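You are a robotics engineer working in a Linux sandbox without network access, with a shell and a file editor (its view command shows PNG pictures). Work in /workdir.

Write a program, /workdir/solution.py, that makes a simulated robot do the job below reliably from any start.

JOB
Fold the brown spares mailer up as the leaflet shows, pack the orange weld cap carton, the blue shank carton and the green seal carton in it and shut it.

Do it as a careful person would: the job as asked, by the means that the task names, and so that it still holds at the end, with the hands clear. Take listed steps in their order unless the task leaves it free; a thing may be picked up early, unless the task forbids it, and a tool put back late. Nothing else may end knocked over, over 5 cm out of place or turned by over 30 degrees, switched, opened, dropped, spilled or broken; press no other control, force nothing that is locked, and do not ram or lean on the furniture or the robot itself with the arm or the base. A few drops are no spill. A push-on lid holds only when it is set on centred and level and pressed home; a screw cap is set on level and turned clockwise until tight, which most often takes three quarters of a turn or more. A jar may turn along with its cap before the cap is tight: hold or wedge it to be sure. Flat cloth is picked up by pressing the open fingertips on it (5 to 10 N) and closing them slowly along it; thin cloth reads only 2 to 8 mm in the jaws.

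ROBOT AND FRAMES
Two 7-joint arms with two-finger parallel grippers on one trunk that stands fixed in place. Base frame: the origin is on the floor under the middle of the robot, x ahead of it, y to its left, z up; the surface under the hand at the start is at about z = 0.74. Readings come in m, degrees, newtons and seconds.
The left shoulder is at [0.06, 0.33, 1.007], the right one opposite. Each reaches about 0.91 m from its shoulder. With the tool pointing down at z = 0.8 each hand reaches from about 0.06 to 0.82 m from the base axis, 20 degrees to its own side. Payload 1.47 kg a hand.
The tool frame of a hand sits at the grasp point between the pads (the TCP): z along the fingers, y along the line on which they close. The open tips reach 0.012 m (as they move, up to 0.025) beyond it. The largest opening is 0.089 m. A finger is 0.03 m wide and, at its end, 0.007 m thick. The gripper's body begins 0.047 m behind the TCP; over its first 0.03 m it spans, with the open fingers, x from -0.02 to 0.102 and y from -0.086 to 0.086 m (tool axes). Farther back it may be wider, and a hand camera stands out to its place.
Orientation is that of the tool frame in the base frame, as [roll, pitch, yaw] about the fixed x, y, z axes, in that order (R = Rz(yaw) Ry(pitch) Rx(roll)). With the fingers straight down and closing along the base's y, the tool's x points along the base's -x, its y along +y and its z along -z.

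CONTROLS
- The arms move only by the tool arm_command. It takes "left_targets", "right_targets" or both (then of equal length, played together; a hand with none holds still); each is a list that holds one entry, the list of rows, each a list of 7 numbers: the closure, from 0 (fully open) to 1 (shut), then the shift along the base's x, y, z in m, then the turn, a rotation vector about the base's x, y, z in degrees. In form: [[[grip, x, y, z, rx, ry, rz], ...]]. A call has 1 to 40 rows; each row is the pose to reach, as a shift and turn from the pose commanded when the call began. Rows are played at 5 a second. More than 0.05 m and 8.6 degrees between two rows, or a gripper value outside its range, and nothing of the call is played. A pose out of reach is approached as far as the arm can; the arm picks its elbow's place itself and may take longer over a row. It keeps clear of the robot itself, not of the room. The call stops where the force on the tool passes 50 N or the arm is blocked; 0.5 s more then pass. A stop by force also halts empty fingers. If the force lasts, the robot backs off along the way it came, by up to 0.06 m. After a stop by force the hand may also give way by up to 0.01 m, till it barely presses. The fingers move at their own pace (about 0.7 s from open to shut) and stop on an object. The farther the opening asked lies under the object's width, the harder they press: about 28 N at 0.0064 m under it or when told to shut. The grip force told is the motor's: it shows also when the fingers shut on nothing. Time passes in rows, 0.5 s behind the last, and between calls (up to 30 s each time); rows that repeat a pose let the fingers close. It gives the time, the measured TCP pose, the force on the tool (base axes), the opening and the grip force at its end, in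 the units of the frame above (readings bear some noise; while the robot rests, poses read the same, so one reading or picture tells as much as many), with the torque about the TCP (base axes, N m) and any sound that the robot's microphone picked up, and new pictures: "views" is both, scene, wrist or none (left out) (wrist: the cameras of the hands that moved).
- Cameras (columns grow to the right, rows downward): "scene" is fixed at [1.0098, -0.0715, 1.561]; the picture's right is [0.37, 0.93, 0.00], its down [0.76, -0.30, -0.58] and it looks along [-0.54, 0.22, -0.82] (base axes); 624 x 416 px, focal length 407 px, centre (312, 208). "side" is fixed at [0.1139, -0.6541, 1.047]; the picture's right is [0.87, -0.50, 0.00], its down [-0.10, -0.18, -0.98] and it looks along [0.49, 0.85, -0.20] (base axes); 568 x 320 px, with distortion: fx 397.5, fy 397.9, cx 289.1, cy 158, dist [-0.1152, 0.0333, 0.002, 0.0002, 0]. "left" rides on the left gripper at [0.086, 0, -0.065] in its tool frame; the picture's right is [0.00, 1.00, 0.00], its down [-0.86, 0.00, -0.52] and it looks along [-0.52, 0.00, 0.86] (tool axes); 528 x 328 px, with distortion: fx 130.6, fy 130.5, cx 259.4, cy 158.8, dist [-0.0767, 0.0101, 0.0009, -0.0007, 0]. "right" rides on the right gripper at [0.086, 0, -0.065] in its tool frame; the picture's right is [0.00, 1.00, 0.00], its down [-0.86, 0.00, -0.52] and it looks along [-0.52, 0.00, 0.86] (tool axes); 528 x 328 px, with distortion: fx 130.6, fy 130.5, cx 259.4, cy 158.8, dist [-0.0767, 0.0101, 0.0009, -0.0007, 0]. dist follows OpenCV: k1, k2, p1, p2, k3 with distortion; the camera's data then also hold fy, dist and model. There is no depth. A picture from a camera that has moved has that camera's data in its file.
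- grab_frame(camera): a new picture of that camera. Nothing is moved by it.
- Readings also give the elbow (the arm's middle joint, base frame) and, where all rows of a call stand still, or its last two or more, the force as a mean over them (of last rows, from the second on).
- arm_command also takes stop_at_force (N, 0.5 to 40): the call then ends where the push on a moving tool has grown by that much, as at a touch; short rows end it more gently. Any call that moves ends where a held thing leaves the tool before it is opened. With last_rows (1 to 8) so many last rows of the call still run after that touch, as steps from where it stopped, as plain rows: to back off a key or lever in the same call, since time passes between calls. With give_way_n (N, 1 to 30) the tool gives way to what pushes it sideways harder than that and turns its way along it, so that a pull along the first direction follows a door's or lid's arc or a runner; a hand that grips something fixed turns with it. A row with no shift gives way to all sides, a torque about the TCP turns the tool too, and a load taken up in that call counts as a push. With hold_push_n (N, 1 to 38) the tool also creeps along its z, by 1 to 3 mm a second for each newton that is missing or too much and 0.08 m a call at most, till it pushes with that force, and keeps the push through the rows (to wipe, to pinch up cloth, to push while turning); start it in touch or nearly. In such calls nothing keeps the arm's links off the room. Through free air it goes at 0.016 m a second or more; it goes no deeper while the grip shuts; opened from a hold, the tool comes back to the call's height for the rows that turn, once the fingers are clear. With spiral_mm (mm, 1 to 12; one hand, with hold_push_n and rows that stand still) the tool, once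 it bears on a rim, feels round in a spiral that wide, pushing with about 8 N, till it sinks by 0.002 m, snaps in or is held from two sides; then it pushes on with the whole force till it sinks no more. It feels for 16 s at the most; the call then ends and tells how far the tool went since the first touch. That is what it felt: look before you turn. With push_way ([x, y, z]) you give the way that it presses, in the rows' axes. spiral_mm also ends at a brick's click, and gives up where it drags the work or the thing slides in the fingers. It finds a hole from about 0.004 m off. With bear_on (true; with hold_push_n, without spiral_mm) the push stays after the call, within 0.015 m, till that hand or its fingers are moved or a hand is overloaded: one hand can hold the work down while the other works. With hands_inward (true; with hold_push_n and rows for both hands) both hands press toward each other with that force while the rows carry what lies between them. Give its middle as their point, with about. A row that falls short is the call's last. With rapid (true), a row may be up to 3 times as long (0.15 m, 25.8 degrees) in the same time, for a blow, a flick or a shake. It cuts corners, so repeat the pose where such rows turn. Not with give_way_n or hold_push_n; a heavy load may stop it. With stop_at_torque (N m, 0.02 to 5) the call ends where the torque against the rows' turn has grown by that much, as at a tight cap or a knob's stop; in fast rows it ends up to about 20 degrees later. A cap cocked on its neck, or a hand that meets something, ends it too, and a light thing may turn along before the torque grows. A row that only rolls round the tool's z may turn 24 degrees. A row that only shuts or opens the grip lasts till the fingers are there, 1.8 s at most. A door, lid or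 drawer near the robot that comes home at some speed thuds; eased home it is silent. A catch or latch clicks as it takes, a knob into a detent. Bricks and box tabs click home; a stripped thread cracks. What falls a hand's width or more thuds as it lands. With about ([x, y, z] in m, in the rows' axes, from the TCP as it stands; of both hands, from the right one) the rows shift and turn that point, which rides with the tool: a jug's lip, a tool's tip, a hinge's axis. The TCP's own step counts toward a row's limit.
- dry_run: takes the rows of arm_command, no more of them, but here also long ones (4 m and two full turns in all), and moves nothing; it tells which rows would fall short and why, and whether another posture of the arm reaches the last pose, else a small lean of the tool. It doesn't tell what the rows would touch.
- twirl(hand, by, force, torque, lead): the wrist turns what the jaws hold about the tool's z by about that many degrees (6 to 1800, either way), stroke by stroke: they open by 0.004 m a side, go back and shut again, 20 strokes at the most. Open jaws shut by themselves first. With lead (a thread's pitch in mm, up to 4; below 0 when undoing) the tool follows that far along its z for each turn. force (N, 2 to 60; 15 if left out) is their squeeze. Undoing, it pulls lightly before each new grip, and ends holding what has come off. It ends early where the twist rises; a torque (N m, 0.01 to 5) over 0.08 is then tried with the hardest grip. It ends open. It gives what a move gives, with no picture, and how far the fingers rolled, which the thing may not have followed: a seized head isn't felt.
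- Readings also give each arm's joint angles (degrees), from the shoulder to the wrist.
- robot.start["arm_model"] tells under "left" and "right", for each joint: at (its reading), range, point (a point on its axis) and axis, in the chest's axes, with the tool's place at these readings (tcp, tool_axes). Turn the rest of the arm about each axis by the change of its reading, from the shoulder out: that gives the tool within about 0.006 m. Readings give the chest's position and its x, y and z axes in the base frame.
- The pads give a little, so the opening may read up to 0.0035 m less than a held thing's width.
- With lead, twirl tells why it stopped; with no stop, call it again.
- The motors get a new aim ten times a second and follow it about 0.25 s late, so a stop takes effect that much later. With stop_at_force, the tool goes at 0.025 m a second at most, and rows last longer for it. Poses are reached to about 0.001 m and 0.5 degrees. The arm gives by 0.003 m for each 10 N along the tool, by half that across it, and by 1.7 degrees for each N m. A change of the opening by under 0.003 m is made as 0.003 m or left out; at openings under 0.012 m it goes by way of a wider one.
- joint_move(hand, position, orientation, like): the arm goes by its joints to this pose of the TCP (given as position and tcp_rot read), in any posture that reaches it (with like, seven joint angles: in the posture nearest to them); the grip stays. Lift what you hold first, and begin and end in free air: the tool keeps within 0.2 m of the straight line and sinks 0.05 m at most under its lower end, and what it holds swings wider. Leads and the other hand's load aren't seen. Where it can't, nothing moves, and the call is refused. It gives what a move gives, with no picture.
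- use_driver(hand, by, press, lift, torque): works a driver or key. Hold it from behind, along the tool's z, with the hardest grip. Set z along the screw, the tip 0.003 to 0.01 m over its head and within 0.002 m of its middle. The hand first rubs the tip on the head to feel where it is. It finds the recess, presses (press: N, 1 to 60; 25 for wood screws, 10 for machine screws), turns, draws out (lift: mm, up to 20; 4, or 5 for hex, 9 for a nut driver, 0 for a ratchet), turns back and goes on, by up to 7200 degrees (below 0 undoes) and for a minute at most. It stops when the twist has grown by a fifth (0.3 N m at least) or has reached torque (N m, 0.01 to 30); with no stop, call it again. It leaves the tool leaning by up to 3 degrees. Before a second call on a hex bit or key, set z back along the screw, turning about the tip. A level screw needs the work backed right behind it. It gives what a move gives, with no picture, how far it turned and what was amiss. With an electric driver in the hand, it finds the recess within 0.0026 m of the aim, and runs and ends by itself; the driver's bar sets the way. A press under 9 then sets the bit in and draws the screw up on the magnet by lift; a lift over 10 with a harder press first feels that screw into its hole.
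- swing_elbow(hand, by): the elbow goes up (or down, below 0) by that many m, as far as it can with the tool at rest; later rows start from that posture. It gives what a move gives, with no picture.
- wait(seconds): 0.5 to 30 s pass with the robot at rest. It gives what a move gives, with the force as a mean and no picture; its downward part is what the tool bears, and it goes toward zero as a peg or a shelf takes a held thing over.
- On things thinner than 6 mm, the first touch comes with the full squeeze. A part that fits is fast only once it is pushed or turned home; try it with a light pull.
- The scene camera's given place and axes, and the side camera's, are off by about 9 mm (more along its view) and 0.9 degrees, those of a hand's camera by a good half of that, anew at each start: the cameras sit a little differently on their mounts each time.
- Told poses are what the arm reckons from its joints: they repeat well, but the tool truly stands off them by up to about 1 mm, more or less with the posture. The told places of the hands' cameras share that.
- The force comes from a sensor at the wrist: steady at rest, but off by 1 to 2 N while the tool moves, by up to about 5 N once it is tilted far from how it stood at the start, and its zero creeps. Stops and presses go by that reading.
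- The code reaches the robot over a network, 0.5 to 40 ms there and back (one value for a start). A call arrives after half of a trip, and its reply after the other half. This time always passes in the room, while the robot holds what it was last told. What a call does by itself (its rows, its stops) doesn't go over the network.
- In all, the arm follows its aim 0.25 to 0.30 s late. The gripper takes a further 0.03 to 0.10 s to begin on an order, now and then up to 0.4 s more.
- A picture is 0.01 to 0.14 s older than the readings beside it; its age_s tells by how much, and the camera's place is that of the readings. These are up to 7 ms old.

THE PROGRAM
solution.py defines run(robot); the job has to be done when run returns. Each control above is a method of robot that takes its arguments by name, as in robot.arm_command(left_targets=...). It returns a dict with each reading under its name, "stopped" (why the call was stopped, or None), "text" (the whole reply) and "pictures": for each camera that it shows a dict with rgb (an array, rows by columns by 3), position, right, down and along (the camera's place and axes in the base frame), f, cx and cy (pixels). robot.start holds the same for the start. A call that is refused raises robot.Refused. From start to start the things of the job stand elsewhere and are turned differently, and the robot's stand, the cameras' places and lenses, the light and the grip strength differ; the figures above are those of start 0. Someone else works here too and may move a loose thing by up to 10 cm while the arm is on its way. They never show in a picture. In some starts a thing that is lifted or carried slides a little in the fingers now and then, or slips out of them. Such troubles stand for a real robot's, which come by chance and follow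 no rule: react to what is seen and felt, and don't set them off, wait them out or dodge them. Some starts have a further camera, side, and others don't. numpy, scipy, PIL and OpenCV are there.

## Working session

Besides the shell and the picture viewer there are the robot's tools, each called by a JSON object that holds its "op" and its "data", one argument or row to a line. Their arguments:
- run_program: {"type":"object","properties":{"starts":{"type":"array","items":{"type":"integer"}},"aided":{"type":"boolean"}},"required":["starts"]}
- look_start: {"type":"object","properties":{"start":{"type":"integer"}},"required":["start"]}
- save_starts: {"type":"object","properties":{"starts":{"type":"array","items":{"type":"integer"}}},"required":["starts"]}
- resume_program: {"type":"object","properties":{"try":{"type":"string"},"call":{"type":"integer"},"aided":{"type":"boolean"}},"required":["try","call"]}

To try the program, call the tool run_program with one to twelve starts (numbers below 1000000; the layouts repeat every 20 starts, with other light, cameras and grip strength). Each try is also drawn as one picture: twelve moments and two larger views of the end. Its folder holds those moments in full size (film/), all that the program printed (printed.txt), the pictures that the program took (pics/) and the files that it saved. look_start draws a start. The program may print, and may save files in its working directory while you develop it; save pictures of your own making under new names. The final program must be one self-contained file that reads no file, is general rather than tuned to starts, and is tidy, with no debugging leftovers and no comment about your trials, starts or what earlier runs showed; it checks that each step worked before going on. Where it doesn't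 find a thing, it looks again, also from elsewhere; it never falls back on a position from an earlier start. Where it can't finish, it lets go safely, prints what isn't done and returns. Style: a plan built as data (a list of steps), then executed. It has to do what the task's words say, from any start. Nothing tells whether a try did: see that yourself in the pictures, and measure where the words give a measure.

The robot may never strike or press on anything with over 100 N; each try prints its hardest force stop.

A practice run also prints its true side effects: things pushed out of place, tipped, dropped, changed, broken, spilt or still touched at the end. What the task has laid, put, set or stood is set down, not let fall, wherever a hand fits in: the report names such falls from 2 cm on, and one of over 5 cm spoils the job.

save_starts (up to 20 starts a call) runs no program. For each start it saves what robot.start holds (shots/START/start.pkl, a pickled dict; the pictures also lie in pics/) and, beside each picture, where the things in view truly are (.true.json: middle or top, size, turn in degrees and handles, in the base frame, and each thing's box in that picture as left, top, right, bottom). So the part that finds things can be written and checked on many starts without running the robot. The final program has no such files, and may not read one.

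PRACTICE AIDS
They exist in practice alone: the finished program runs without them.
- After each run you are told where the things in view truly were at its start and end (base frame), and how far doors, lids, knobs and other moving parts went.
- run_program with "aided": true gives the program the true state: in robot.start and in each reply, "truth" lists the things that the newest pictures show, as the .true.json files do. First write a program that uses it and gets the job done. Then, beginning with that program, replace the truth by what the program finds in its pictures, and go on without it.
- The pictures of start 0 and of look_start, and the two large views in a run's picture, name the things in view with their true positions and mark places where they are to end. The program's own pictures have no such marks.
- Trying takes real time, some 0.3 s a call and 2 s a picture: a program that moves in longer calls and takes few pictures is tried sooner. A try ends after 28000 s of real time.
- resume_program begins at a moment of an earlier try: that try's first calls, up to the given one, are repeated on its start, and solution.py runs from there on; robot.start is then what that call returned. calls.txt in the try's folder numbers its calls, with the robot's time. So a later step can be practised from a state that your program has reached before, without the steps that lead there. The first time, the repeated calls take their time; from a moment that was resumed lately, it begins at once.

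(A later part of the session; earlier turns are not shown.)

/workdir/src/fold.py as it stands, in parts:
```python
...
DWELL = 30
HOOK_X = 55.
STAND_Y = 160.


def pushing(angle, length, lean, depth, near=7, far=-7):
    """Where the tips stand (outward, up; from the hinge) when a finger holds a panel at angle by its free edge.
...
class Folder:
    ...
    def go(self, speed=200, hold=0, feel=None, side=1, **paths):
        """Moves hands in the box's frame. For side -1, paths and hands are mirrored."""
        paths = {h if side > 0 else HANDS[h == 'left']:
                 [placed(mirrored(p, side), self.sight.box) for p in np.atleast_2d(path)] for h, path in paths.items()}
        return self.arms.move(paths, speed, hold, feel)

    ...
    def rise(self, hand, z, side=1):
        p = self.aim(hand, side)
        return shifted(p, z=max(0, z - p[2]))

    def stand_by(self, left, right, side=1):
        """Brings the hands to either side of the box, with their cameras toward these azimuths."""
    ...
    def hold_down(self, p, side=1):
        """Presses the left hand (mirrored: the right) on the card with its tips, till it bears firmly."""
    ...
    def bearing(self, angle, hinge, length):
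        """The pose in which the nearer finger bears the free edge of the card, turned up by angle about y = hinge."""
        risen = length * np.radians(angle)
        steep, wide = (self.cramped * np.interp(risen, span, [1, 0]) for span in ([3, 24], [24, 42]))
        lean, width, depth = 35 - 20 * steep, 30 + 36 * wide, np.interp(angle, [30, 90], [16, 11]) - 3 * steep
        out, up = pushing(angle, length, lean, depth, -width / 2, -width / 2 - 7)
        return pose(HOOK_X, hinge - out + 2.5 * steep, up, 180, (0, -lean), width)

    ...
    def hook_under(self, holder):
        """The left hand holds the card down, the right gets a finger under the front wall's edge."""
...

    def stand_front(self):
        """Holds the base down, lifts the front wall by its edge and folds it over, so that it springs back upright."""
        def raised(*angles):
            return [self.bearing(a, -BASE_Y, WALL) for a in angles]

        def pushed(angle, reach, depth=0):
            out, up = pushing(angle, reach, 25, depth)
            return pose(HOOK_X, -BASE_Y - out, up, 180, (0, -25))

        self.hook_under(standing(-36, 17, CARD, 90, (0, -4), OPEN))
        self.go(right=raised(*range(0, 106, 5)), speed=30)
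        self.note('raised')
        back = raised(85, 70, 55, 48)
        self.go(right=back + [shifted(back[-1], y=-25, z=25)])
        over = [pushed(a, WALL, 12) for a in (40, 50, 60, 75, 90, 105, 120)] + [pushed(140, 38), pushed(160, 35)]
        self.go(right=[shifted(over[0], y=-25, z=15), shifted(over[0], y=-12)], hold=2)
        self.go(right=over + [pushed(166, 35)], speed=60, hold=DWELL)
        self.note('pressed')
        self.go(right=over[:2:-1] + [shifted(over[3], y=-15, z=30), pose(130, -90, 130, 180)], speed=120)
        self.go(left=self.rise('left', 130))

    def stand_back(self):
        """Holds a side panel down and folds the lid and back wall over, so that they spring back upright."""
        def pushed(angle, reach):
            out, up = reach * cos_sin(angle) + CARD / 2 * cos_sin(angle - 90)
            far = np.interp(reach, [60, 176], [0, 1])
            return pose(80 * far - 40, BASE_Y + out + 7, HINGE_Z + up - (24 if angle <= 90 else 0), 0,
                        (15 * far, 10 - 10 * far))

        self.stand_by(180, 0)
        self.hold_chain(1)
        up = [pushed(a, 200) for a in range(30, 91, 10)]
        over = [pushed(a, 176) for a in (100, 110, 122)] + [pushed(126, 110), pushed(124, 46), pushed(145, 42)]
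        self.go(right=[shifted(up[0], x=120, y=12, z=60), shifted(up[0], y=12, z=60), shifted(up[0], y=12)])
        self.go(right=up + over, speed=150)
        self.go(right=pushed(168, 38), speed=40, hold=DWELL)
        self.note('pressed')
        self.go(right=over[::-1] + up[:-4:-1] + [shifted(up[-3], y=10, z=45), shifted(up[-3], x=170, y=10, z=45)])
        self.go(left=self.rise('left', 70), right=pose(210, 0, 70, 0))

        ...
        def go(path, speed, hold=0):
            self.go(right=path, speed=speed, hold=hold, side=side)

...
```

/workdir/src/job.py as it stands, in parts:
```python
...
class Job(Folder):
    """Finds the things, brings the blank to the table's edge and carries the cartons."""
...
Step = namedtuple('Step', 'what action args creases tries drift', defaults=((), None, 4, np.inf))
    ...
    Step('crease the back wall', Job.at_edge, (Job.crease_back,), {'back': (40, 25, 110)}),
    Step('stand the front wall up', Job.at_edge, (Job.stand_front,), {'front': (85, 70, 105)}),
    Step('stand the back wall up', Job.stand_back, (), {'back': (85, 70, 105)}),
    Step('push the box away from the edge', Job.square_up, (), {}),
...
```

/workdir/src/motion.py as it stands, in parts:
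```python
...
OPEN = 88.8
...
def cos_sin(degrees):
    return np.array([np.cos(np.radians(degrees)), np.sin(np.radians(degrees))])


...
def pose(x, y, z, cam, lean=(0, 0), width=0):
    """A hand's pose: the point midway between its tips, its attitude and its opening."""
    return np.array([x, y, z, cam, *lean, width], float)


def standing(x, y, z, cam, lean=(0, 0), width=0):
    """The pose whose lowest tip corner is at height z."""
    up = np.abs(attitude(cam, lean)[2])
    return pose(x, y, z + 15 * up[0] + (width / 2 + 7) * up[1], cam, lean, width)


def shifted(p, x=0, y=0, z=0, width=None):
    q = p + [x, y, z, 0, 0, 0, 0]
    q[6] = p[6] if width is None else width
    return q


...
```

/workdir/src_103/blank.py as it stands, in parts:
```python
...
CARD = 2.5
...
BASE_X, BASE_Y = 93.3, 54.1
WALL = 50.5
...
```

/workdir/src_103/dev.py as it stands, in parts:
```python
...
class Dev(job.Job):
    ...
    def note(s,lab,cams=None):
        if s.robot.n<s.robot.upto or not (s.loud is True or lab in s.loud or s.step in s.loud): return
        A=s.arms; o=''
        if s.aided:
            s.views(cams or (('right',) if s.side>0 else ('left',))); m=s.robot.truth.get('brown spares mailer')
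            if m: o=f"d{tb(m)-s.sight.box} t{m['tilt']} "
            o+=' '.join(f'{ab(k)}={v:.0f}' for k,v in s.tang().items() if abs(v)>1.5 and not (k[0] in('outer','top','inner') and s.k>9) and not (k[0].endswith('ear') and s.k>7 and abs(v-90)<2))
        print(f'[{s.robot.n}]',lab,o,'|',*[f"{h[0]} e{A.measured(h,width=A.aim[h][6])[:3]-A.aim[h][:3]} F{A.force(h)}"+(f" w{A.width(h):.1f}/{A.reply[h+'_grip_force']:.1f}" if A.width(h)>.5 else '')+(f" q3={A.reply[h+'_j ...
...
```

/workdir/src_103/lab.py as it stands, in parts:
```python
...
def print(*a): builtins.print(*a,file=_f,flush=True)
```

```bash
cd /workdir; cat src/sight.py; cat src/head.txt; cat src/front.py; ls runs | tail -30
```

```text
from blank import *

from itertools import product
from scipy.optimize import least_squares

MOUNT_SPREAD = np.array([4, 4, 6, .5, .5, .5])
CARTONS = {'blue': (105, 28, 26), 'green': (48, 38, 20), 'orange': (56, 38, 26)}
LOOSE = ['front', 'back', 'lid', 'tuck', *product(('wing', 'front ear', 'back ear'), (1, -1))]
CORNERS = np.array([(x, y, z) for x in (-.5, .5) for y in (-.5, .5) for z in (0, 1)])
BODY_SLOPE = .66
AROUND = cos_sin(np.arange(0, 360, 10))


class View:
    """A hand camera's picture, white-balanced on the table, with the camera's place in the table's frame."""

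    def __init__(self, hand, picture, top):
        self.hand = hand
        self.place = TO_BASE.T @ picture['position'] * 1000 - [0, 0, top]
        self.axes = TO_BASE.T @ np.array([picture[k] for k in ('right', 'down', 'along')]).T
        self.focal = np.array([picture['f'], picture.get('fy', picture['f'])])
        self.centre = np.array([picture['cx'], picture['cy']])
        self.distortion = np.array(picture.get('dist', np.zeros(5)), float)
        rgb = picture['rgb'].astype(np.float32) + 3
        upper = rgb[:len(rgb) * 2 // 3].reshape(-1, 3)
        pale = upper[(upper.min(1) > .72 * upper.max(1)) & (upper.max(1) > 90)]
        self.rgb = rgb / (np.median(pale, 0) if len(pale) else np.float32(180))
        red, green, blue = cv2.split(cv2.GaussianBlur(self.rgb, (3, 3), .6))
        level = (red + green + blue) / 3 + .15
        rosy, sunny = (red - green) / level, (green - blue) / level
        self.dark = self.rgb.max(2) < .3
        self.dark[int(self.centre[1] + BODY_SLOPE * self.focal[1]):] = True
        self.brown = (rosy + sunny > .17) & (sunny > .7 * rosy) & (sunny < 2.2 * rosy)
        warm = rosy - .8 * sunny
        card_warmth = np.median(warm[self.brown]) if self.brown.sum() > 1500 else .02
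        redder = (rosy - 1.2 * sunny > .055) | (warm > card_warmth + .07)
        deeper = (red > .6) & (rosy + sunny > .5) & (rosy > .5 * sunny)
        self.colours = {'orange': (red - green > .09) & (sunny > -.02) & (redder | deeper),
                        'green': (rosy < -.07) & (sunny > -.02), 'blue': (sunny < -.17) & (rosy < 0)}
        self.evidence = np.where(self.dark, 0, np.where(self.brown, 1, -1)).astype(np.float32)
        self.card = self.rgb[..., 0] - self.rgb[..., 2]

    def patches(self, colour):
        """The pixels of each patch of this colour."""
        mask = cv2.filter2D(np.uint8(self.colours[colour]), -1, np.ones((3, 3))) * self.colours[colour] > 2
        count, labels, stats, _ = cv2.connectedComponentsWithStats(cv2.dilate(np.uint8(mask), np.ones((5, 5))))
        return [np.argwhere((labels == i) & mask)[:, ::-1] for i in range(1, count) if 90 < stats[i, 4] < 20000]

    def ground(self, pixel, mount, z):
        """Where a pixel's ray meets the height z, and the size of a pixel there."""
        place, axes = self.frame(mount)
        flat = cv2.undistortPoints(np.array([[(pixel - self.centre) / self.focal]]), np.eye(3), self.distortion)
        ray = axes @ [*flat[0, 0], 1]
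        depth = (z - place[2]) / min(ray[2], -.01)
        return (place + depth * ray)[:2], depth / self.focal[0]

    def frame(self, mount):
        return self.place + self.axes @ mount[:3], self.axes @ cv2.Rodrigues(np.radians(mount[3:]))[0]

    def project(self, points, mount):
        place, axes = self.frame(mount)
        local = (points - place) @ axes
        x, y = np.moveaxis(np.clip(local[..., :2] / np.maximum(local[..., 2:], 1), -4, 4), -1, 0)
        k1, k2, p1, p2, k3 = self.distortion
        r = x * x + y * y
        radial = 1 + r * (k1 + r * (k2 + r * k3))
        return np.stack([x * radial + 2 * p1 * x * y + p2 * (r + 2 * x * x),
                         y * radial + 2 * p2 * x * y + p1 * (r + 2 * y * y)], -1) * self.focal + self.centre


def sample(image, pixels):
    """The image at a grid of pixel places; 0 outside it."""
    return cv2.remap(image.astype(np.float32), pixels.astype(np.float32), None, cv2.INTER_LINEAR)


def rim(outline, step):
    corners = np.array(outline, float)
    return np.vstack([np.linspace(a, b, int(np.ceil(np.hypot(*b - a) / step)), endpoint=False)
                      for a, b in zip(corners, np.roll(corners, -1, 0))])


RIMS = {name: rim(panel[3], 5) for name, panel in PANELS.items()}
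RIM_ENDS = np.cumsum([len(r) for r in RIMS.values()])


def card_rims(box, angles):
    """The rims of all panels in the table's frame, and the panels' normals there."""
    places = panel_places(angles)
    yaw = cv2.Rodrigues(np.radians([0., 0., box[2]]))[0]
    points = [np.c_[r, np.full(len(r), HINGE_Z)] @ places[n][0].T + places[n][1] for n, r in RIMS.items()]
    normals = [np.tile(places[n][0][:, 2], (len(r), 1)) for n, r in RIMS.items()]
    return np.vstack(points) @ yaw.T + [box[0], box[1], 0], np.vstack(normals) @ yaw.T


def silhouette(view, faces, zoom):
    mask = np.zeros(np.multiply(view.dark.shape, zoom), np.uint8)
    for pixels in faces:
        for outline in np.split(np.int32(((pixels + .5) * zoom - .5) * 16), RIM_ENDS[:-1]):
            cv2.fillPoly(mask, [outline], 1, shift=4)
    return mask


def outline_matches(view, mount, box, angles, reach):
    """For rim points on the card's silhouette: their index, face, outward normal and the edge seen near them."""
    points, normals = card_rims(box, angles)
    faces = [view.project(points + face * CARD / 2 * normals, mount) for face in (-1, 1)]
    mask = silhouette(view, faces, 4)
    along = np.vstack([np.roll(p, -1, 0) - np.roll(p, 1, 0) for p in np.split(faces[0], RIM_ENDS[:-1])])
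    out = along[:, ::-1] * [1, -1] / (np.hypot(*along.T)[:, None] + 1e-9)
    index, out = np.tile(np.arange(len(points)), 2), np.vstack([out, -out])
    face = np.where(np.sum((faces[1] - faces[0])[index] * out, 1) > 0, 1, -1)
    pixels = np.where(face[:, None] > 0, faces[1][index], faces[0][index])
    beyond = pixels[:, None] + out[:, None] * np.array([.6, 2, 4])[:, None]
    in_picture = np.abs(pixels / view.dark.shape[::-1] - .5).max(1) < .48
    keep = in_picture & (sample(mask, (beyond + .5) * 4 - .5).max(1) < .5)
    if not keep.any():
        return index[keep], face[keep], out[keep], pixels[keep], 0
    index, face, out, pixels = index[keep], face[keep], out[keep], pixels[keep]
    offsets = np.arange(-reach - 2, reach + 2.1, .5)
    lines = pixels[:, None] + out[:, None] * offsets[:, None]
    card, evidence = sample(view.card, lines), sample(view.evidence, lines)
    drop = (card[:, :-8] - card[:, 8:]) * (evidence[:, :-8] > .5) * (evidence[:, 8:] < -.5)
    best = np.argmax(drop * (1 - .3 * np.abs(offsets[4:-4]) / reach), 1)
    step = np.take_along_axis(card, best[:, None] + np.arange(9), 1)
    share = (step - step[:, -1:]) / np.maximum(step[:, :1] - step[:, -1:], 1e-3)
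    seen = pixels + out * (offsets[best] + (np.clip(share, 0, 1).sum(1) - .5) / 2)[:, None]
    good = drop[np.arange(len(best)), best] > .08
    return index[good], face[good], out[good], seen[good], int(np.sum(evidence[:, len(offsets) // 2] != 0))


class Sight:
    """What is known of the mailer (its frame and its creases' angles) and of the cameras' mounts."""

    def __init__(self):
        self.mounts = {hand: np.zeros(6) for hand in HANDS}
        self.box = np.array([0., 500, 0])
        self.angles = {}

    @property
    def folded(self):
        return self.angles.get('back', 0) > 60

    def in_box_frame(self, points):
        return turned(points[..., :2] - self.box[:2], -self.box[2])

    def beyond_walls(self, points):
        """How far these points lie outside the box's walls (within them: below 0); far, while no walls stand."""
        return (np.abs(self.in_box_frame(points)) - [EAR_X, BASE_Y]).max(-1) + 1000 * (not self.folded)

    def through_walls(self, corners):
        """How far a thing with these corners would reach through a wall of the box, or stand hidden behind it."""
        out, (x, y) = self.beyond_walls(corners), self.in_box_frame(corners).T
        behind = self.folded and y.min() > 0 and np.abs(x).min() < EAR_X
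        return max(0, out.max() if behind else min(-out.min(), out.max()))

    def overlap(self, views, box, angles):
        """How much more brown than other colours the card would cover in this state."""
        points = card_rims(box, angles)[0]
        return sum(np.sum(v.evidence * silhouette(v, [v.project(points, self.mounts[v.hand])], 1)) for v in views)

    def search(self, views, reach, turn):
        """Tries frames round the last known one and keeps that in which the card covers the most brown."""
        points = card_rims(np.zeros(3), self.angles)[0]
        points = np.vstack([(.85 * p + .15 * p.mean(0))[::7] for p in np.split(points, RIM_ENDS[:-1])])
        for step, yaw_step in ((20, 9), (5, 3)):
            shifts = np.arange(-reach, reach + 1, step)
            spots = np.stack(np.meshgrid(shifts, shifts, 0), -1).reshape(-1, 1, 3) + [*self.box[:2], 0]
            frames = []
            for yaw in self.box[2] + np.arange(-turn, turn + 1, yaw_step):
                places = spots + np.c_[turned(points[:, :2], yaw), points[:, 2]]
                score = sum(sample(v.evidence, v.project(places, self.mounts[v.hand])).sum(1) for v in views)
                frames.append(np.array([*spots[np.argmax(score), 0, :2], wrap(yaw)]))
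            self.box = max(frames, key=lambda frame: self.overlap(views, frame, self.angles))
            reach, turn = step, yaw_step

    def scan(self, views, crease, reach):
        """Tries other angles of a crease; of those that look alike, keeps the nearest to the expected one."""
        expected = self.angles.get(crease, 0)
        angles = np.unique(np.clip(expected + np.arange(-reach, reach + 1., 4), -40, 130))
        scores = np.array([self.overlap(views, self.box, {**self.angles, crease: a}) for a in angles])
        self.angles[crease] = angles[np.argmax(scores - np.abs(angles - expected))]

    def measure(self, views, before, expected):
        """Finds the frame and the creases' angles, of which some may have changed. Returns the share that fits."""
        guesses = [{**before, **{c: before.get(c, 0) + part * (a - before.get(c, 0)) for c, a in expected.items()}}
                   for part in (1, .5, 0)]
        loose = LOOSE if guesses[0] else []
        for reach, turn in ((0, 0), (120, 36)):
            self.angles = guesses[0]
            self.search(views, reach, turn)
            for _ in range(2):
                scores = [self.overlap(views, self.box, g) + 30 * (g is guesses[0]) for g in guesses]
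                self.angles = dict(guesses[np.argmax(scores)])
                for crease in [*expected, *loose]:
                    self.scan(views, crease, 132 if crease in expected else 32)
                share = self.fit(views, loose)
            if share > .65:
                break
        return share

    def on_table(self, view, image, spots):
        return sample(image, view.project(np.dstack([spots, np.zeros(spots.shape[:2])]), self.mounts[view.hand]))

    def table_edge(self, views, outward, depths, across):
        """How far in the direction outward the pale table top ends."""
        spots = depths[:, None, None] * np.array(outward) + across[:, None] * np.abs(outward[::-1])
        drop = np.zeros(len(depths))
        for view in views:
            pale = self.on_table(view, np.where(view.brown, np.nan, view.rgb.min(2)), spots)
            step = pale[:-8] - pale[8:]
            drop[4:-4] += np.nansum(np.clip(step, 0, .6) * (pale[8:] > 0) * (pale[8:] < .5), 1)
        peak = np.clip(drop - .6 * drop.max(), 0, None) * (np.abs(depths - depths[np.argmax(drop)]) < 8)
        return float(peak @ depths / peak.sum()) if drop.max() > 5 else None

    def find_carton(self, views, name, bounds):
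        """The carton of this colour whose outline fits best: its frame, and its length, width and height as it lies.

        At the box, its foot may be hidden, and it may lean on a wall; the height is then that of its middle."""
        def corners(x, size, hidden, pitch):
            along, up = turned(np.maximum(CORNERS[:, ::2], [-1, hidden]) * size[::2], pitch * x[3]).T
            lift = floor + size[0] / 2 * abs(cos_sin(pitch * x[3])[1])
            return np.c_[turned(np.c_[along, CORNERS[:, 1] * size[1]], x[2]) + x[:2], up + lift]

        def misses(x, *lying):
            return (view.project(corners(x, *lying), self.mounts[view.hand]) @ AROUND).max(0) - reaches

        length, width, height = CARTONS[name]
        sizes = np.array([(length, width, height), (length, height, width), (width, height, length)])
        found = []
        for view in views:
            for pixels in view.patches(name):
                middle, scale = view.ground(pixels.mean(0), self.mounts[view.hand], height / 2)
                if not (np.all(middle > bounds[0]) and np.all(middle < bounds[1])
                        and .5 * width < np.ptp(pixels, axis=0).max() * scale < 3 * length):
                    continue
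                reaches = (pixels @ AROUND).max(0) + .3
                floor, feet = (CARD, (0, .5, 1)) if self.beyond_walls(middle) < 18 else (1, (0,))
                lyings = [(doubt * (1 + 2 * hidden), size, hidden, 0)
                          for doubt, size in zip((0, .5, .5), sizes) for hidden in feet]
                lyings += [(1.5, sizes[0], 0, pitch) for pitch in (45, -45) if self.beyond_walls(middle) < 80 < length]
                for (doubt, size, hidden, pitch), yaw in product(lyings, (0, 60, 120)):
                    fit = least_squares(misses, [*middle, yaw, 1], args=(size, hidden, pitch), max_nfev=20)
                    points = corners(fit.x, size, hidden, pitch)
                    x, y, z = points.mean(0)
                    doubt += np.sqrt(np.mean(fit.fun ** 2) + .3) * scale
                    doubt += 0 if pitch else self.through_walls(points) / 1.5
                    extent = np.r_[size[:2], z + height / 2] if pitch else size
                    found.append((doubt, np.array([x, y, fit.x[2]]), extent))
        return min(found, key=lambda f: f[0]) if found else None

    def fit(self, views, creases=(), calibrate=False, reaches=(8, 5, 3, 2, 2)):
        """Fits the frame, these creases and, if asked, the mounts to the card's edges. Returns the share that fits."""
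        def unpack(x):
            mounts = dict(zip(HANDS, x[-12:].reshape(2, 6))) if calibrate else self.mounts
            return x[:3], {**self.angles, **dict(zip(creases, x[3:]))}, mounts

        def misses(x):
            box, angles, mounts = unpack(x)
            points, normals = card_rims(box, angles)
            return np.concatenate([
                np.sum(out * (v.project(points[i] + face[:, None] * CARD / 2 * normals[i], mounts[v.hand]) - seen), 1)
                for v, (i, face, out, seen, _) in zip(views, matches)])

        x = np.array([*self.box, *[self.angles.get(c, 0.) for c in creases]], float)
        prior, spread = x.copy(), np.array([100, 100, 30, *[3] * len(creases)], float)
        if calibrate:
            x = np.r_[x, self.mounts['left'], self.mounts['right']]
            prior, spread = np.r_[prior, np.zeros(12)], np.r_[spread, MOUNT_SPREAD, MOUNT_SPREAD]
        for reach in reaches:
            box, angles, mounts = unpack(x)
            matches = [outline_matches(v, mounts[v.hand], box, angles, reach) for v in views]
            miss = misses(x)
            slopes = np.array([(misses(x + step) - miss) / .1 for step in np.eye(len(x)) * .1]).T
            change = np.zeros(len(x))
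            for _ in range(6):
                weighted = slopes.T / (1 + ((miss + slopes @ change) / (reach / 4)) ** 2)
                change = -np.linalg.solve(weighted @ slopes + np.diag(spread ** -2),
                                          weighted @ miss + (x - prior) / spread ** 2)
            x = x + change
        self.box, self.angles, self.mounts = unpack(x)
        self.miss, self.matches = misses(x), matches
        return np.sum(np.abs(misses(x)) < 1) / max(60, sum(m[-1] for m in matches))
"""Folds the spares mailer as its leaflet shows, packs the three cartons in it and shuts it.

PLAN, at the end of the file, lists the steps. With each go the creases that it has to leave folded,
as their expected, least and greatest angles. The hands' cameras find the things and check each step
against a model of the blank.
"""
import re
from collections import namedtuple
from contextlib import suppress
from itertools import product

import cv2
import numpy as np
from scipy.optimize import least_squares
from scipy.spatial.transform import Rotation

from dev import *
from fold import *
import dev
def main(robot,fast,slow,split):
    j=Dev(Rb(robot,0)); j.robot.what=''; A=j.arms; A.top=741.1; j.edge=188.
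    def pushed(angle, reach, depth=0):
        out, up = pushing(angle, reach, 25, depth)
        return pose(HOOK_X, -BASE_Y - out, up, 180, (0, -25))
    over = [pushed(a, WALL, 12) for a in (40, 50, 60, 75, 90, 105, 120)] + [pushed(140, 38), pushed(160, 35), pushed(166,35)]
    p=shifted(over[0],y=-12); m=A.measured('right',180,0)
    j.sight.box=np.array([*(m-p)[:2],0]); A.aim={'right':placed(p,j.sight.box),'left':A.measured('left',90)}
    def say(lab):
        j.views(['right']); m=j.robot.truth.get('brown spares mailer')
        dev.print(lab,tb(m),j.tang().get('front'),'e',(A.measured('right')-A.aim['right'])[:3],A.force('right'),A.force('left'),np.int32(A.reply['right_joint angles']))
    dev.print(j.sight.box)
    try:
        if split: j.go(right=over[:split],speed=fast); say('mid')
        j.go(right=over[split:],speed=slow,hold=DWELL)
    except Trouble as e: dev.print(A.reply['text'][:700])
    say('end')
103_start52
103_start55
103_start68
104_start46
104_start49
104_start51
104_start53
104_start56
104_start57
105_start54
105_start58
105_start59
105_start60
105_start61
105_start62
105_start64
105_start70
106_start61
107_start41
108_start61
108_start68
109_start68
110_start108
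110_start128
110_start148
110_start68
110_start88
111_start108
112_start108
113_start108
```

```bash
cd /workdir; cp -r src src_113; cat runs/110_start68/log.txt | cut -c1-260; echo; cat runs/110_start108/log.txt | cut -c1-260; echo;  cat runs/110_start88/log.txt | cut -c1-260; tail -5 runs/11[123]*/log.txt | cut -c1-250
```

```text
==0 survey @0
 top 740.6
==1 calibrate @11
 edge 185.8 429
[23] q=0.00 [-31 339 -16]  
[23] blue [254 331  63]  
[23] green [-380  403   63]  
[23] orange [-398  258  157]  err[ 1.7 -2.2  5.6]
==2 crease_bac @23
[26] q=0.96 [-31 339 -16]  back=0/0
  stop 35 stopped in row 2 (right hand): the held thing left the tool; [ 0.1  0.  -0.3] [0.1 0.6 0. ]
  T: the blue carton slipped out of the hand
[44] q=0.96 [-31 339 -16]  back=0/0
[62] q=0.97 [-31 338 -16]  back=0/0
[70] q=0.93 [-19 297   3]  back=0
[78] q=0.83 [-21 284   0]  back=0
[96] q=0.78 [-21 288   1]  back=35
==3 stand_fron @96
[99] q=0.76 [-21 288   1]  front=6
[107] q=0.84 [-22 285   0]  front=11
  stop 119 stopped in row 12 (right hand): the force on the tool passed [0.  0.9 2.2] [-0.2 -0.6  1.2]
  T: stopped in row 12 (right hand): the force on the tool passed its limit
[125] q=0.93 [-24 314   6]  front=71 rq3=-45
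[128] q=0.92 [-24 314   6]  front=70 rq3=-47
[131] q=0.92 [-24 314   6]  front=70 rq3=-47
[139] q=0.78 [-19 292   0]  front=69 rq3=-46
[147] q=0.84 [-18 285   0]  front=64 rq3=-50
[166] q=0.81 [-18 285   0]  front=45 rfe=6/-31 lfe=4/-31 rq3=-57
[169] q=0.82 [-18 285   0]  front=45 rfe=5/-31 lfe=5/-31 rq3=-57
[188] q=0.78 [-19 284   0]  front=44 rfe=4/-35 lfe=5/-35 rq3=-63
[191] q=0.79 [-19 284   0]  front=43 rfe=10/-35 lfe=5/-35 rq3=-63
[212] q=0.80 [-19 284   0]  front=40 rfe=9/-35 lfe=6/-35
FAILED stand the front wall up

==0 survey @0
 top 741.1
==1 calibrate @11
 edge 188.0 429
[23] q=0.00 [-30 340 -16]  
[23] blue [254 333  63]  
[23] green [-378  404   63]  err[ 4.4 -0.6 -1.5]
[23] orange [-397  261  149]  
==2 crease_bac @23
[26] q=0.93 [-30 340 -16]  back=0/-0
[44] q=0.93 [-30 340 -16]  back=0/-0
[52] q=0.89 [-19 298   2]  back=0
[60] q=0.82 [-20 286   0]  back=0
[78] q=0.77 [-20 291   1]  back=36
==3 stand_fron @78
[81] q=0.78 [-20 291   1]  front=5
[89] q=0.83 [-20 286   0]  front=7
  stop 101 stopped in row 13 (right hand): the force on the tool passed [0.8 1.9 1.6] [ 1.4 -1.2  0.9]
  T: stopped in row 13 (right hand): the force on the tool passed its limit
[107] q=0.90 [-21 316   8]  front=71
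[110] q=0.92 [-21 316   8]  front=71
== stop 4 @110

==0 survey @0
 top 739.7
==1 calibrate @11
 edge 186.9 429
[23] q=0.00 [-30 339 -16]  
[23] blue [254 329  64]  
[23] green [-379  405   62]  
[23] orange [-398  260  -24]  err[ 1.6 -0.2  4.8]
==2 crease_bac @23
[26] q=0.95 [-30 339 -16]  back=0/-0
[44] q=0.95 [-30 339 -16]  back=0/-0
[52] q=0.93 [-19 297   2]  back=0
[60] q=0.87 [-21 285   0]  back=0
[78] q=0.78 [-21 289   1]  back=36
==3 stand_fron @78
[81] q=0.78 [-21 289   1]  front=4
[89] q=0.79 [-21 286   0]  front=8
[108] q=0.89 [-20 290   2]  front=84
== stop 4 @108tail: option used in invalid context -- 5
```

```bash
cd /workdir/src; python3 -c "
from fold import *
np.set_printoptions(precision=1,suppress=True)
def pushed(angle, reach, depth=0):
    out, up = pushing(angle, reach, 25, depth)
    return np.array([out,up])
for a in (40, 50, 60, 75, 90, 105, 120): print(a,pushed(a,WALL,12), WALL*cos_sin(a))
for a,r in ((140,38),(160,35),(166,35)): print(a,pushed(a,r),WALL*cos_sin(a))
"
```

```text
40 [40.8 19.1] [38.7 32.5]
50 [34.7 25.4] [32.5 38.7]
60 [27.6 30.7] [25.3 43.7]
75 [17.5 35.3] [13.1 48.8]
90 [ 7.6 36.9] [ 0.  50.5]
105 [-2.4 36. ] [-13.1  48.8]
120 [-11.8  32.4] [-25.2  43.7]
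140 [-22.   23.8] [-38.7  32.5]
160 [-25.7  12.7] [-47.5  17.3]
166 [-26.7  10.7] [-49.   12.2]
```

```bash
cd /workdir; for d in runs/11[123]*; do echo $d; cat $d/log.txt | cut -c1-250; done; sed -n 90,104p runs/110_start108/calls.txt | cut -c1-200; ls runs/110_start108 runs/110_start108/film
```

```text
runs/111_start108
==3 stand_fron @78
[81] q=0.78 [-20 291   1]  front=5
[89] q=0.87 [-21 286   0]  front=10
[101] pre d[0.8 5.  2.1] t0 front=44.6 R e[-0.3  0.2 -0.2] F[ 0.1 -0.3 -0.1] L F[-2.5  2.7 19.7] q[ 19 -11  61 162 -37  23  25]
[103] 0 d[0.8 5.  2.1] t0 front=44.6 R e[ 0.4  0.6 -0.3] F[ 0.4 -0.7 -0.1] L F[-2.4  2.6 19.7] q[ 17 -10  60 161 -40  23  25]
[105] 1 d[0.8 5.  2.1] t0 front=49.8 R e[ 0.1 -0.  -0. ] F[ 0.4 -1.4  0. ] L F[-2.6  2.6 19.8] q[ 20 -12  57 162 -36  23  21]
[107] 2 d[0.8 5.  2.1] t0 front=60.3 R e[0.1 0.4 0.2] F[ 0.6 -2.6  0.8] L F[-2.6  2.8 19.7] q[ 21 -13  55 162 -34  23  18]
[109] 3 d[0.8 5.  2.1] t0 front=72.2 R e[ 0.2 -0.  -0.2] F[-0.5 -2.7 -1.3] L F[-2.5  2.9 19.5] q[ 21 -13  53 162 -33  23  15]
[111] 4 d[0.8 5.  2.1] t0 front=82.7 R e[ 0.3 -1.  -0.1] F[-1.1 -3.6 -0.6] L F[-2.5  2.8 19.5] q[ 20 -13  52 161 -35  22  14]
[113] 5 d[0.8 5.  2.1] t0 front=95.0 R e[-0.2 -0.5  0.1] F[-1.1 -4.1  0.3] L F[-2.6  3.  18.9] q[ 17 -12  52 161 -38  22  15]
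[115] 6 d[0.8 5.  2.1] t0 front=107.4 R e[-0.2  0.   0.9] F[ 0.2 -3.2  2.6] L F[-2.8  3.1 19.2] q[ 13 -10  54 160 -42  21  17]
[117] 7 d[0.8 5.  2.1] t0 front=126.6 R e[-0.7  0.3  1.6] F[-0.8 -3.1  5. ] L F[-2.5  2.4 20. ] q[  8  -6  56 158 -52  22  23]
[119] 8 d[0.8 5.  2.1] t0 front=140.7 R e[-0.8  0.9  5.5] F[ 6.1 -5.1 20.1] L F[-2.7  2.9 19.6] q[  5  -2  57 156 -61  23  30]
[121] 9 d[0.8 5.  2.1] t0 front=145.0 R e[-0.9  1.1  5.6] F[ 6.5 -5.4 21.7] L F[-2.5  3.  19.6] q[  5  -1  57 156 -63  24  31]
runs/112_start108
[-19.9 286.4   0. ]
end [-20. 292.   3.] 146.7 e [-1.2 -1.   2.4] [ 8.  -7.4 18.9] [-2.7  3.  19.7] [-10   0  72 156 -64  25  32]
runs/113_start108
[-19.9 286.4   0. ]
mid [-20. 292.   3.] 105.4 e [-2.9  2.   5.7] [ 3.8 -0.8 15.9] [-2.9  2.6 20.3] [  8 -13  60 160 -36  19  12]
end [-20. 292.   3.] 147.3 e [-2.6  1.   3.7] [ 6.4 -4.6 22.1] [-2.7  3.  19.5] [-14   0  77 156 -65  25  33]
90 162.2 s arm_command
91 164.8 s arm_command
92 165.8 s arm_command
93 167.3 s arm_command
94 168.7 s arm_command
95 169.9 s arm_command
96 171.1 s arm_command
97 176.6 s arm_command
98 182.4 s arm_command
99 184.0 s arm_command
100 185.6 s arm_command
101 188.6 s arm_command
102 189.8 s arm_command
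103 191.6 s arm_command
104 198.2 s arm_command
runs/110_start108:
calls.txt
film
film.png
hist.pkl
log.txt
pics
printed.txt
solution.py

runs/110_start108/film:
00_0s.png
01_15s.png
02_38s.png
03_56s.png
04_67s.png
05_85s.png
06_97s.png
07_116s.png
08_134s.png
09_151s.png
10_182s.png
11_203s.png
```

```bash
cd /workdir; python3 - <<'E'
p='src/fold.py'; s=open(p).read()
a=s.index("    def stand_front(self):"); b=s.index("    def stand_back(self):")
s=s[:a]+'''    def crease_front(self):
        """Holds the base down and lifts the front wall by its overhanging edge."""
        def raised(*angles):
            return [self.bearing(a, -BASE_Y, WALL) for a in angles]

        back = raised(85, 70, 55, 48)
        self.hook_under(ON_BASE)
        self.go(right=raised(*range(0, 106, 5)), speed=30)
        self.note('raised')
        self.go(right=back + [shifted(back[-1], y=-25, z=25), pose(130, -90, 130, 180)])
        self.go(left=self.rise('left', 130))

    def stand_front(self):
        """Holds the base down and folds the front wall over, so that it springs back upright.

        The finger reaches well past the wall's edge, which would otherwise catch under the step behind its tip."""
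        def pushed(angle, reach, depth=0):
            out, up = pushing(angle, reach, 25, depth)
            return pose(HOOK_X, -BASE_Y - out, up, 180, (0, -25))

        over = [pushed(a, WALL, 18) for a in (35, 50, 60, 75, 90, 105, 120)] + [pushed(140, 36), pushed(160, 35)]
        self.stand_by(90, 180)
        self.go(left=shifted(ON_BASE, z=70), right=[pose(150, -60, 90, 180), shifted(over[0], y=-20, z=55)])
        self.hold_down(ON_BASE)
        self.go(right=[shifted(over[0], y=-20, z=15), shifted(over[0], y=-12)], speed=100, hold=2)
        self.go(right=over + [pushed(166, 35)], speed=40, hold=DWELL)
        self.note('pressed')
        self.go(right=over[:2:-1] + [shifted(over[3], y=-15, z=36), pose(130, -90, 130, 180)], speed=120)
        self.go(left=self.rise('left', 130))

'''+s[b:]
s=s.replace("STAND_Y = 160.\n","STAND_Y = 160.\nON_BASE = standing(-36, 17, CARD, 90, (0, -4), OPEN)\n")
open(p,'w').write(s)
p='src/job.py'; s=open(p).read()
s=s.replace("""    Step('stand the front wall up', Job.at_edge, (Job.stand_front,), {'front': (85, 70, 105)}),
""","""    Step('crease the front wall', Job.at_edge, (Job.crease_front,), {'front': (45, 30, 110)}),
    Step('stand the front wall up', Job.stand_front, (), {'front': (85, 70, 105)}),
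""")
open(p,'w').write(s)
E
cd src; python3 -c "
from fold import *
np.set_printoptions(precision=1,suppress=True)
def pushed(angle, reach, depth=0):
    out, up = pushing(angle, reach, 25, depth)
    return np.array([out,up])
for a in (35, 50, 60, 75, 90, 105, 120): print(a,pushed(a,WALL,18), WALL*cos_sin(a))
for a,r in ((140,36),(160,35),(166,35)): print(a,pushed(a,r),WALL*cos_sin(a))
"; cd ..; ./D "stop=5,loud=('raised','pressed')"
```

```text
35 [40.8 10.1] [41.4 29. ]
50 [32.2 20. ] [32.5 38.7]
60 [25.1 25.2] [25.3 43.7]
75 [16.  29.5] [13.1 48.8]
90 [ 7.6 30.9] [ 0.  50.5]
105 [-0.9 30.2] [-13.1  48.8]
120 [-8.8 27.2] [-25.2  43.7]
140 [-20.4  22.5] [-38.7  32.5]
160 [-25.7  12.7] [-47.5  17.3]
166 [-26.7  10.7] [-49.   12.2]
```

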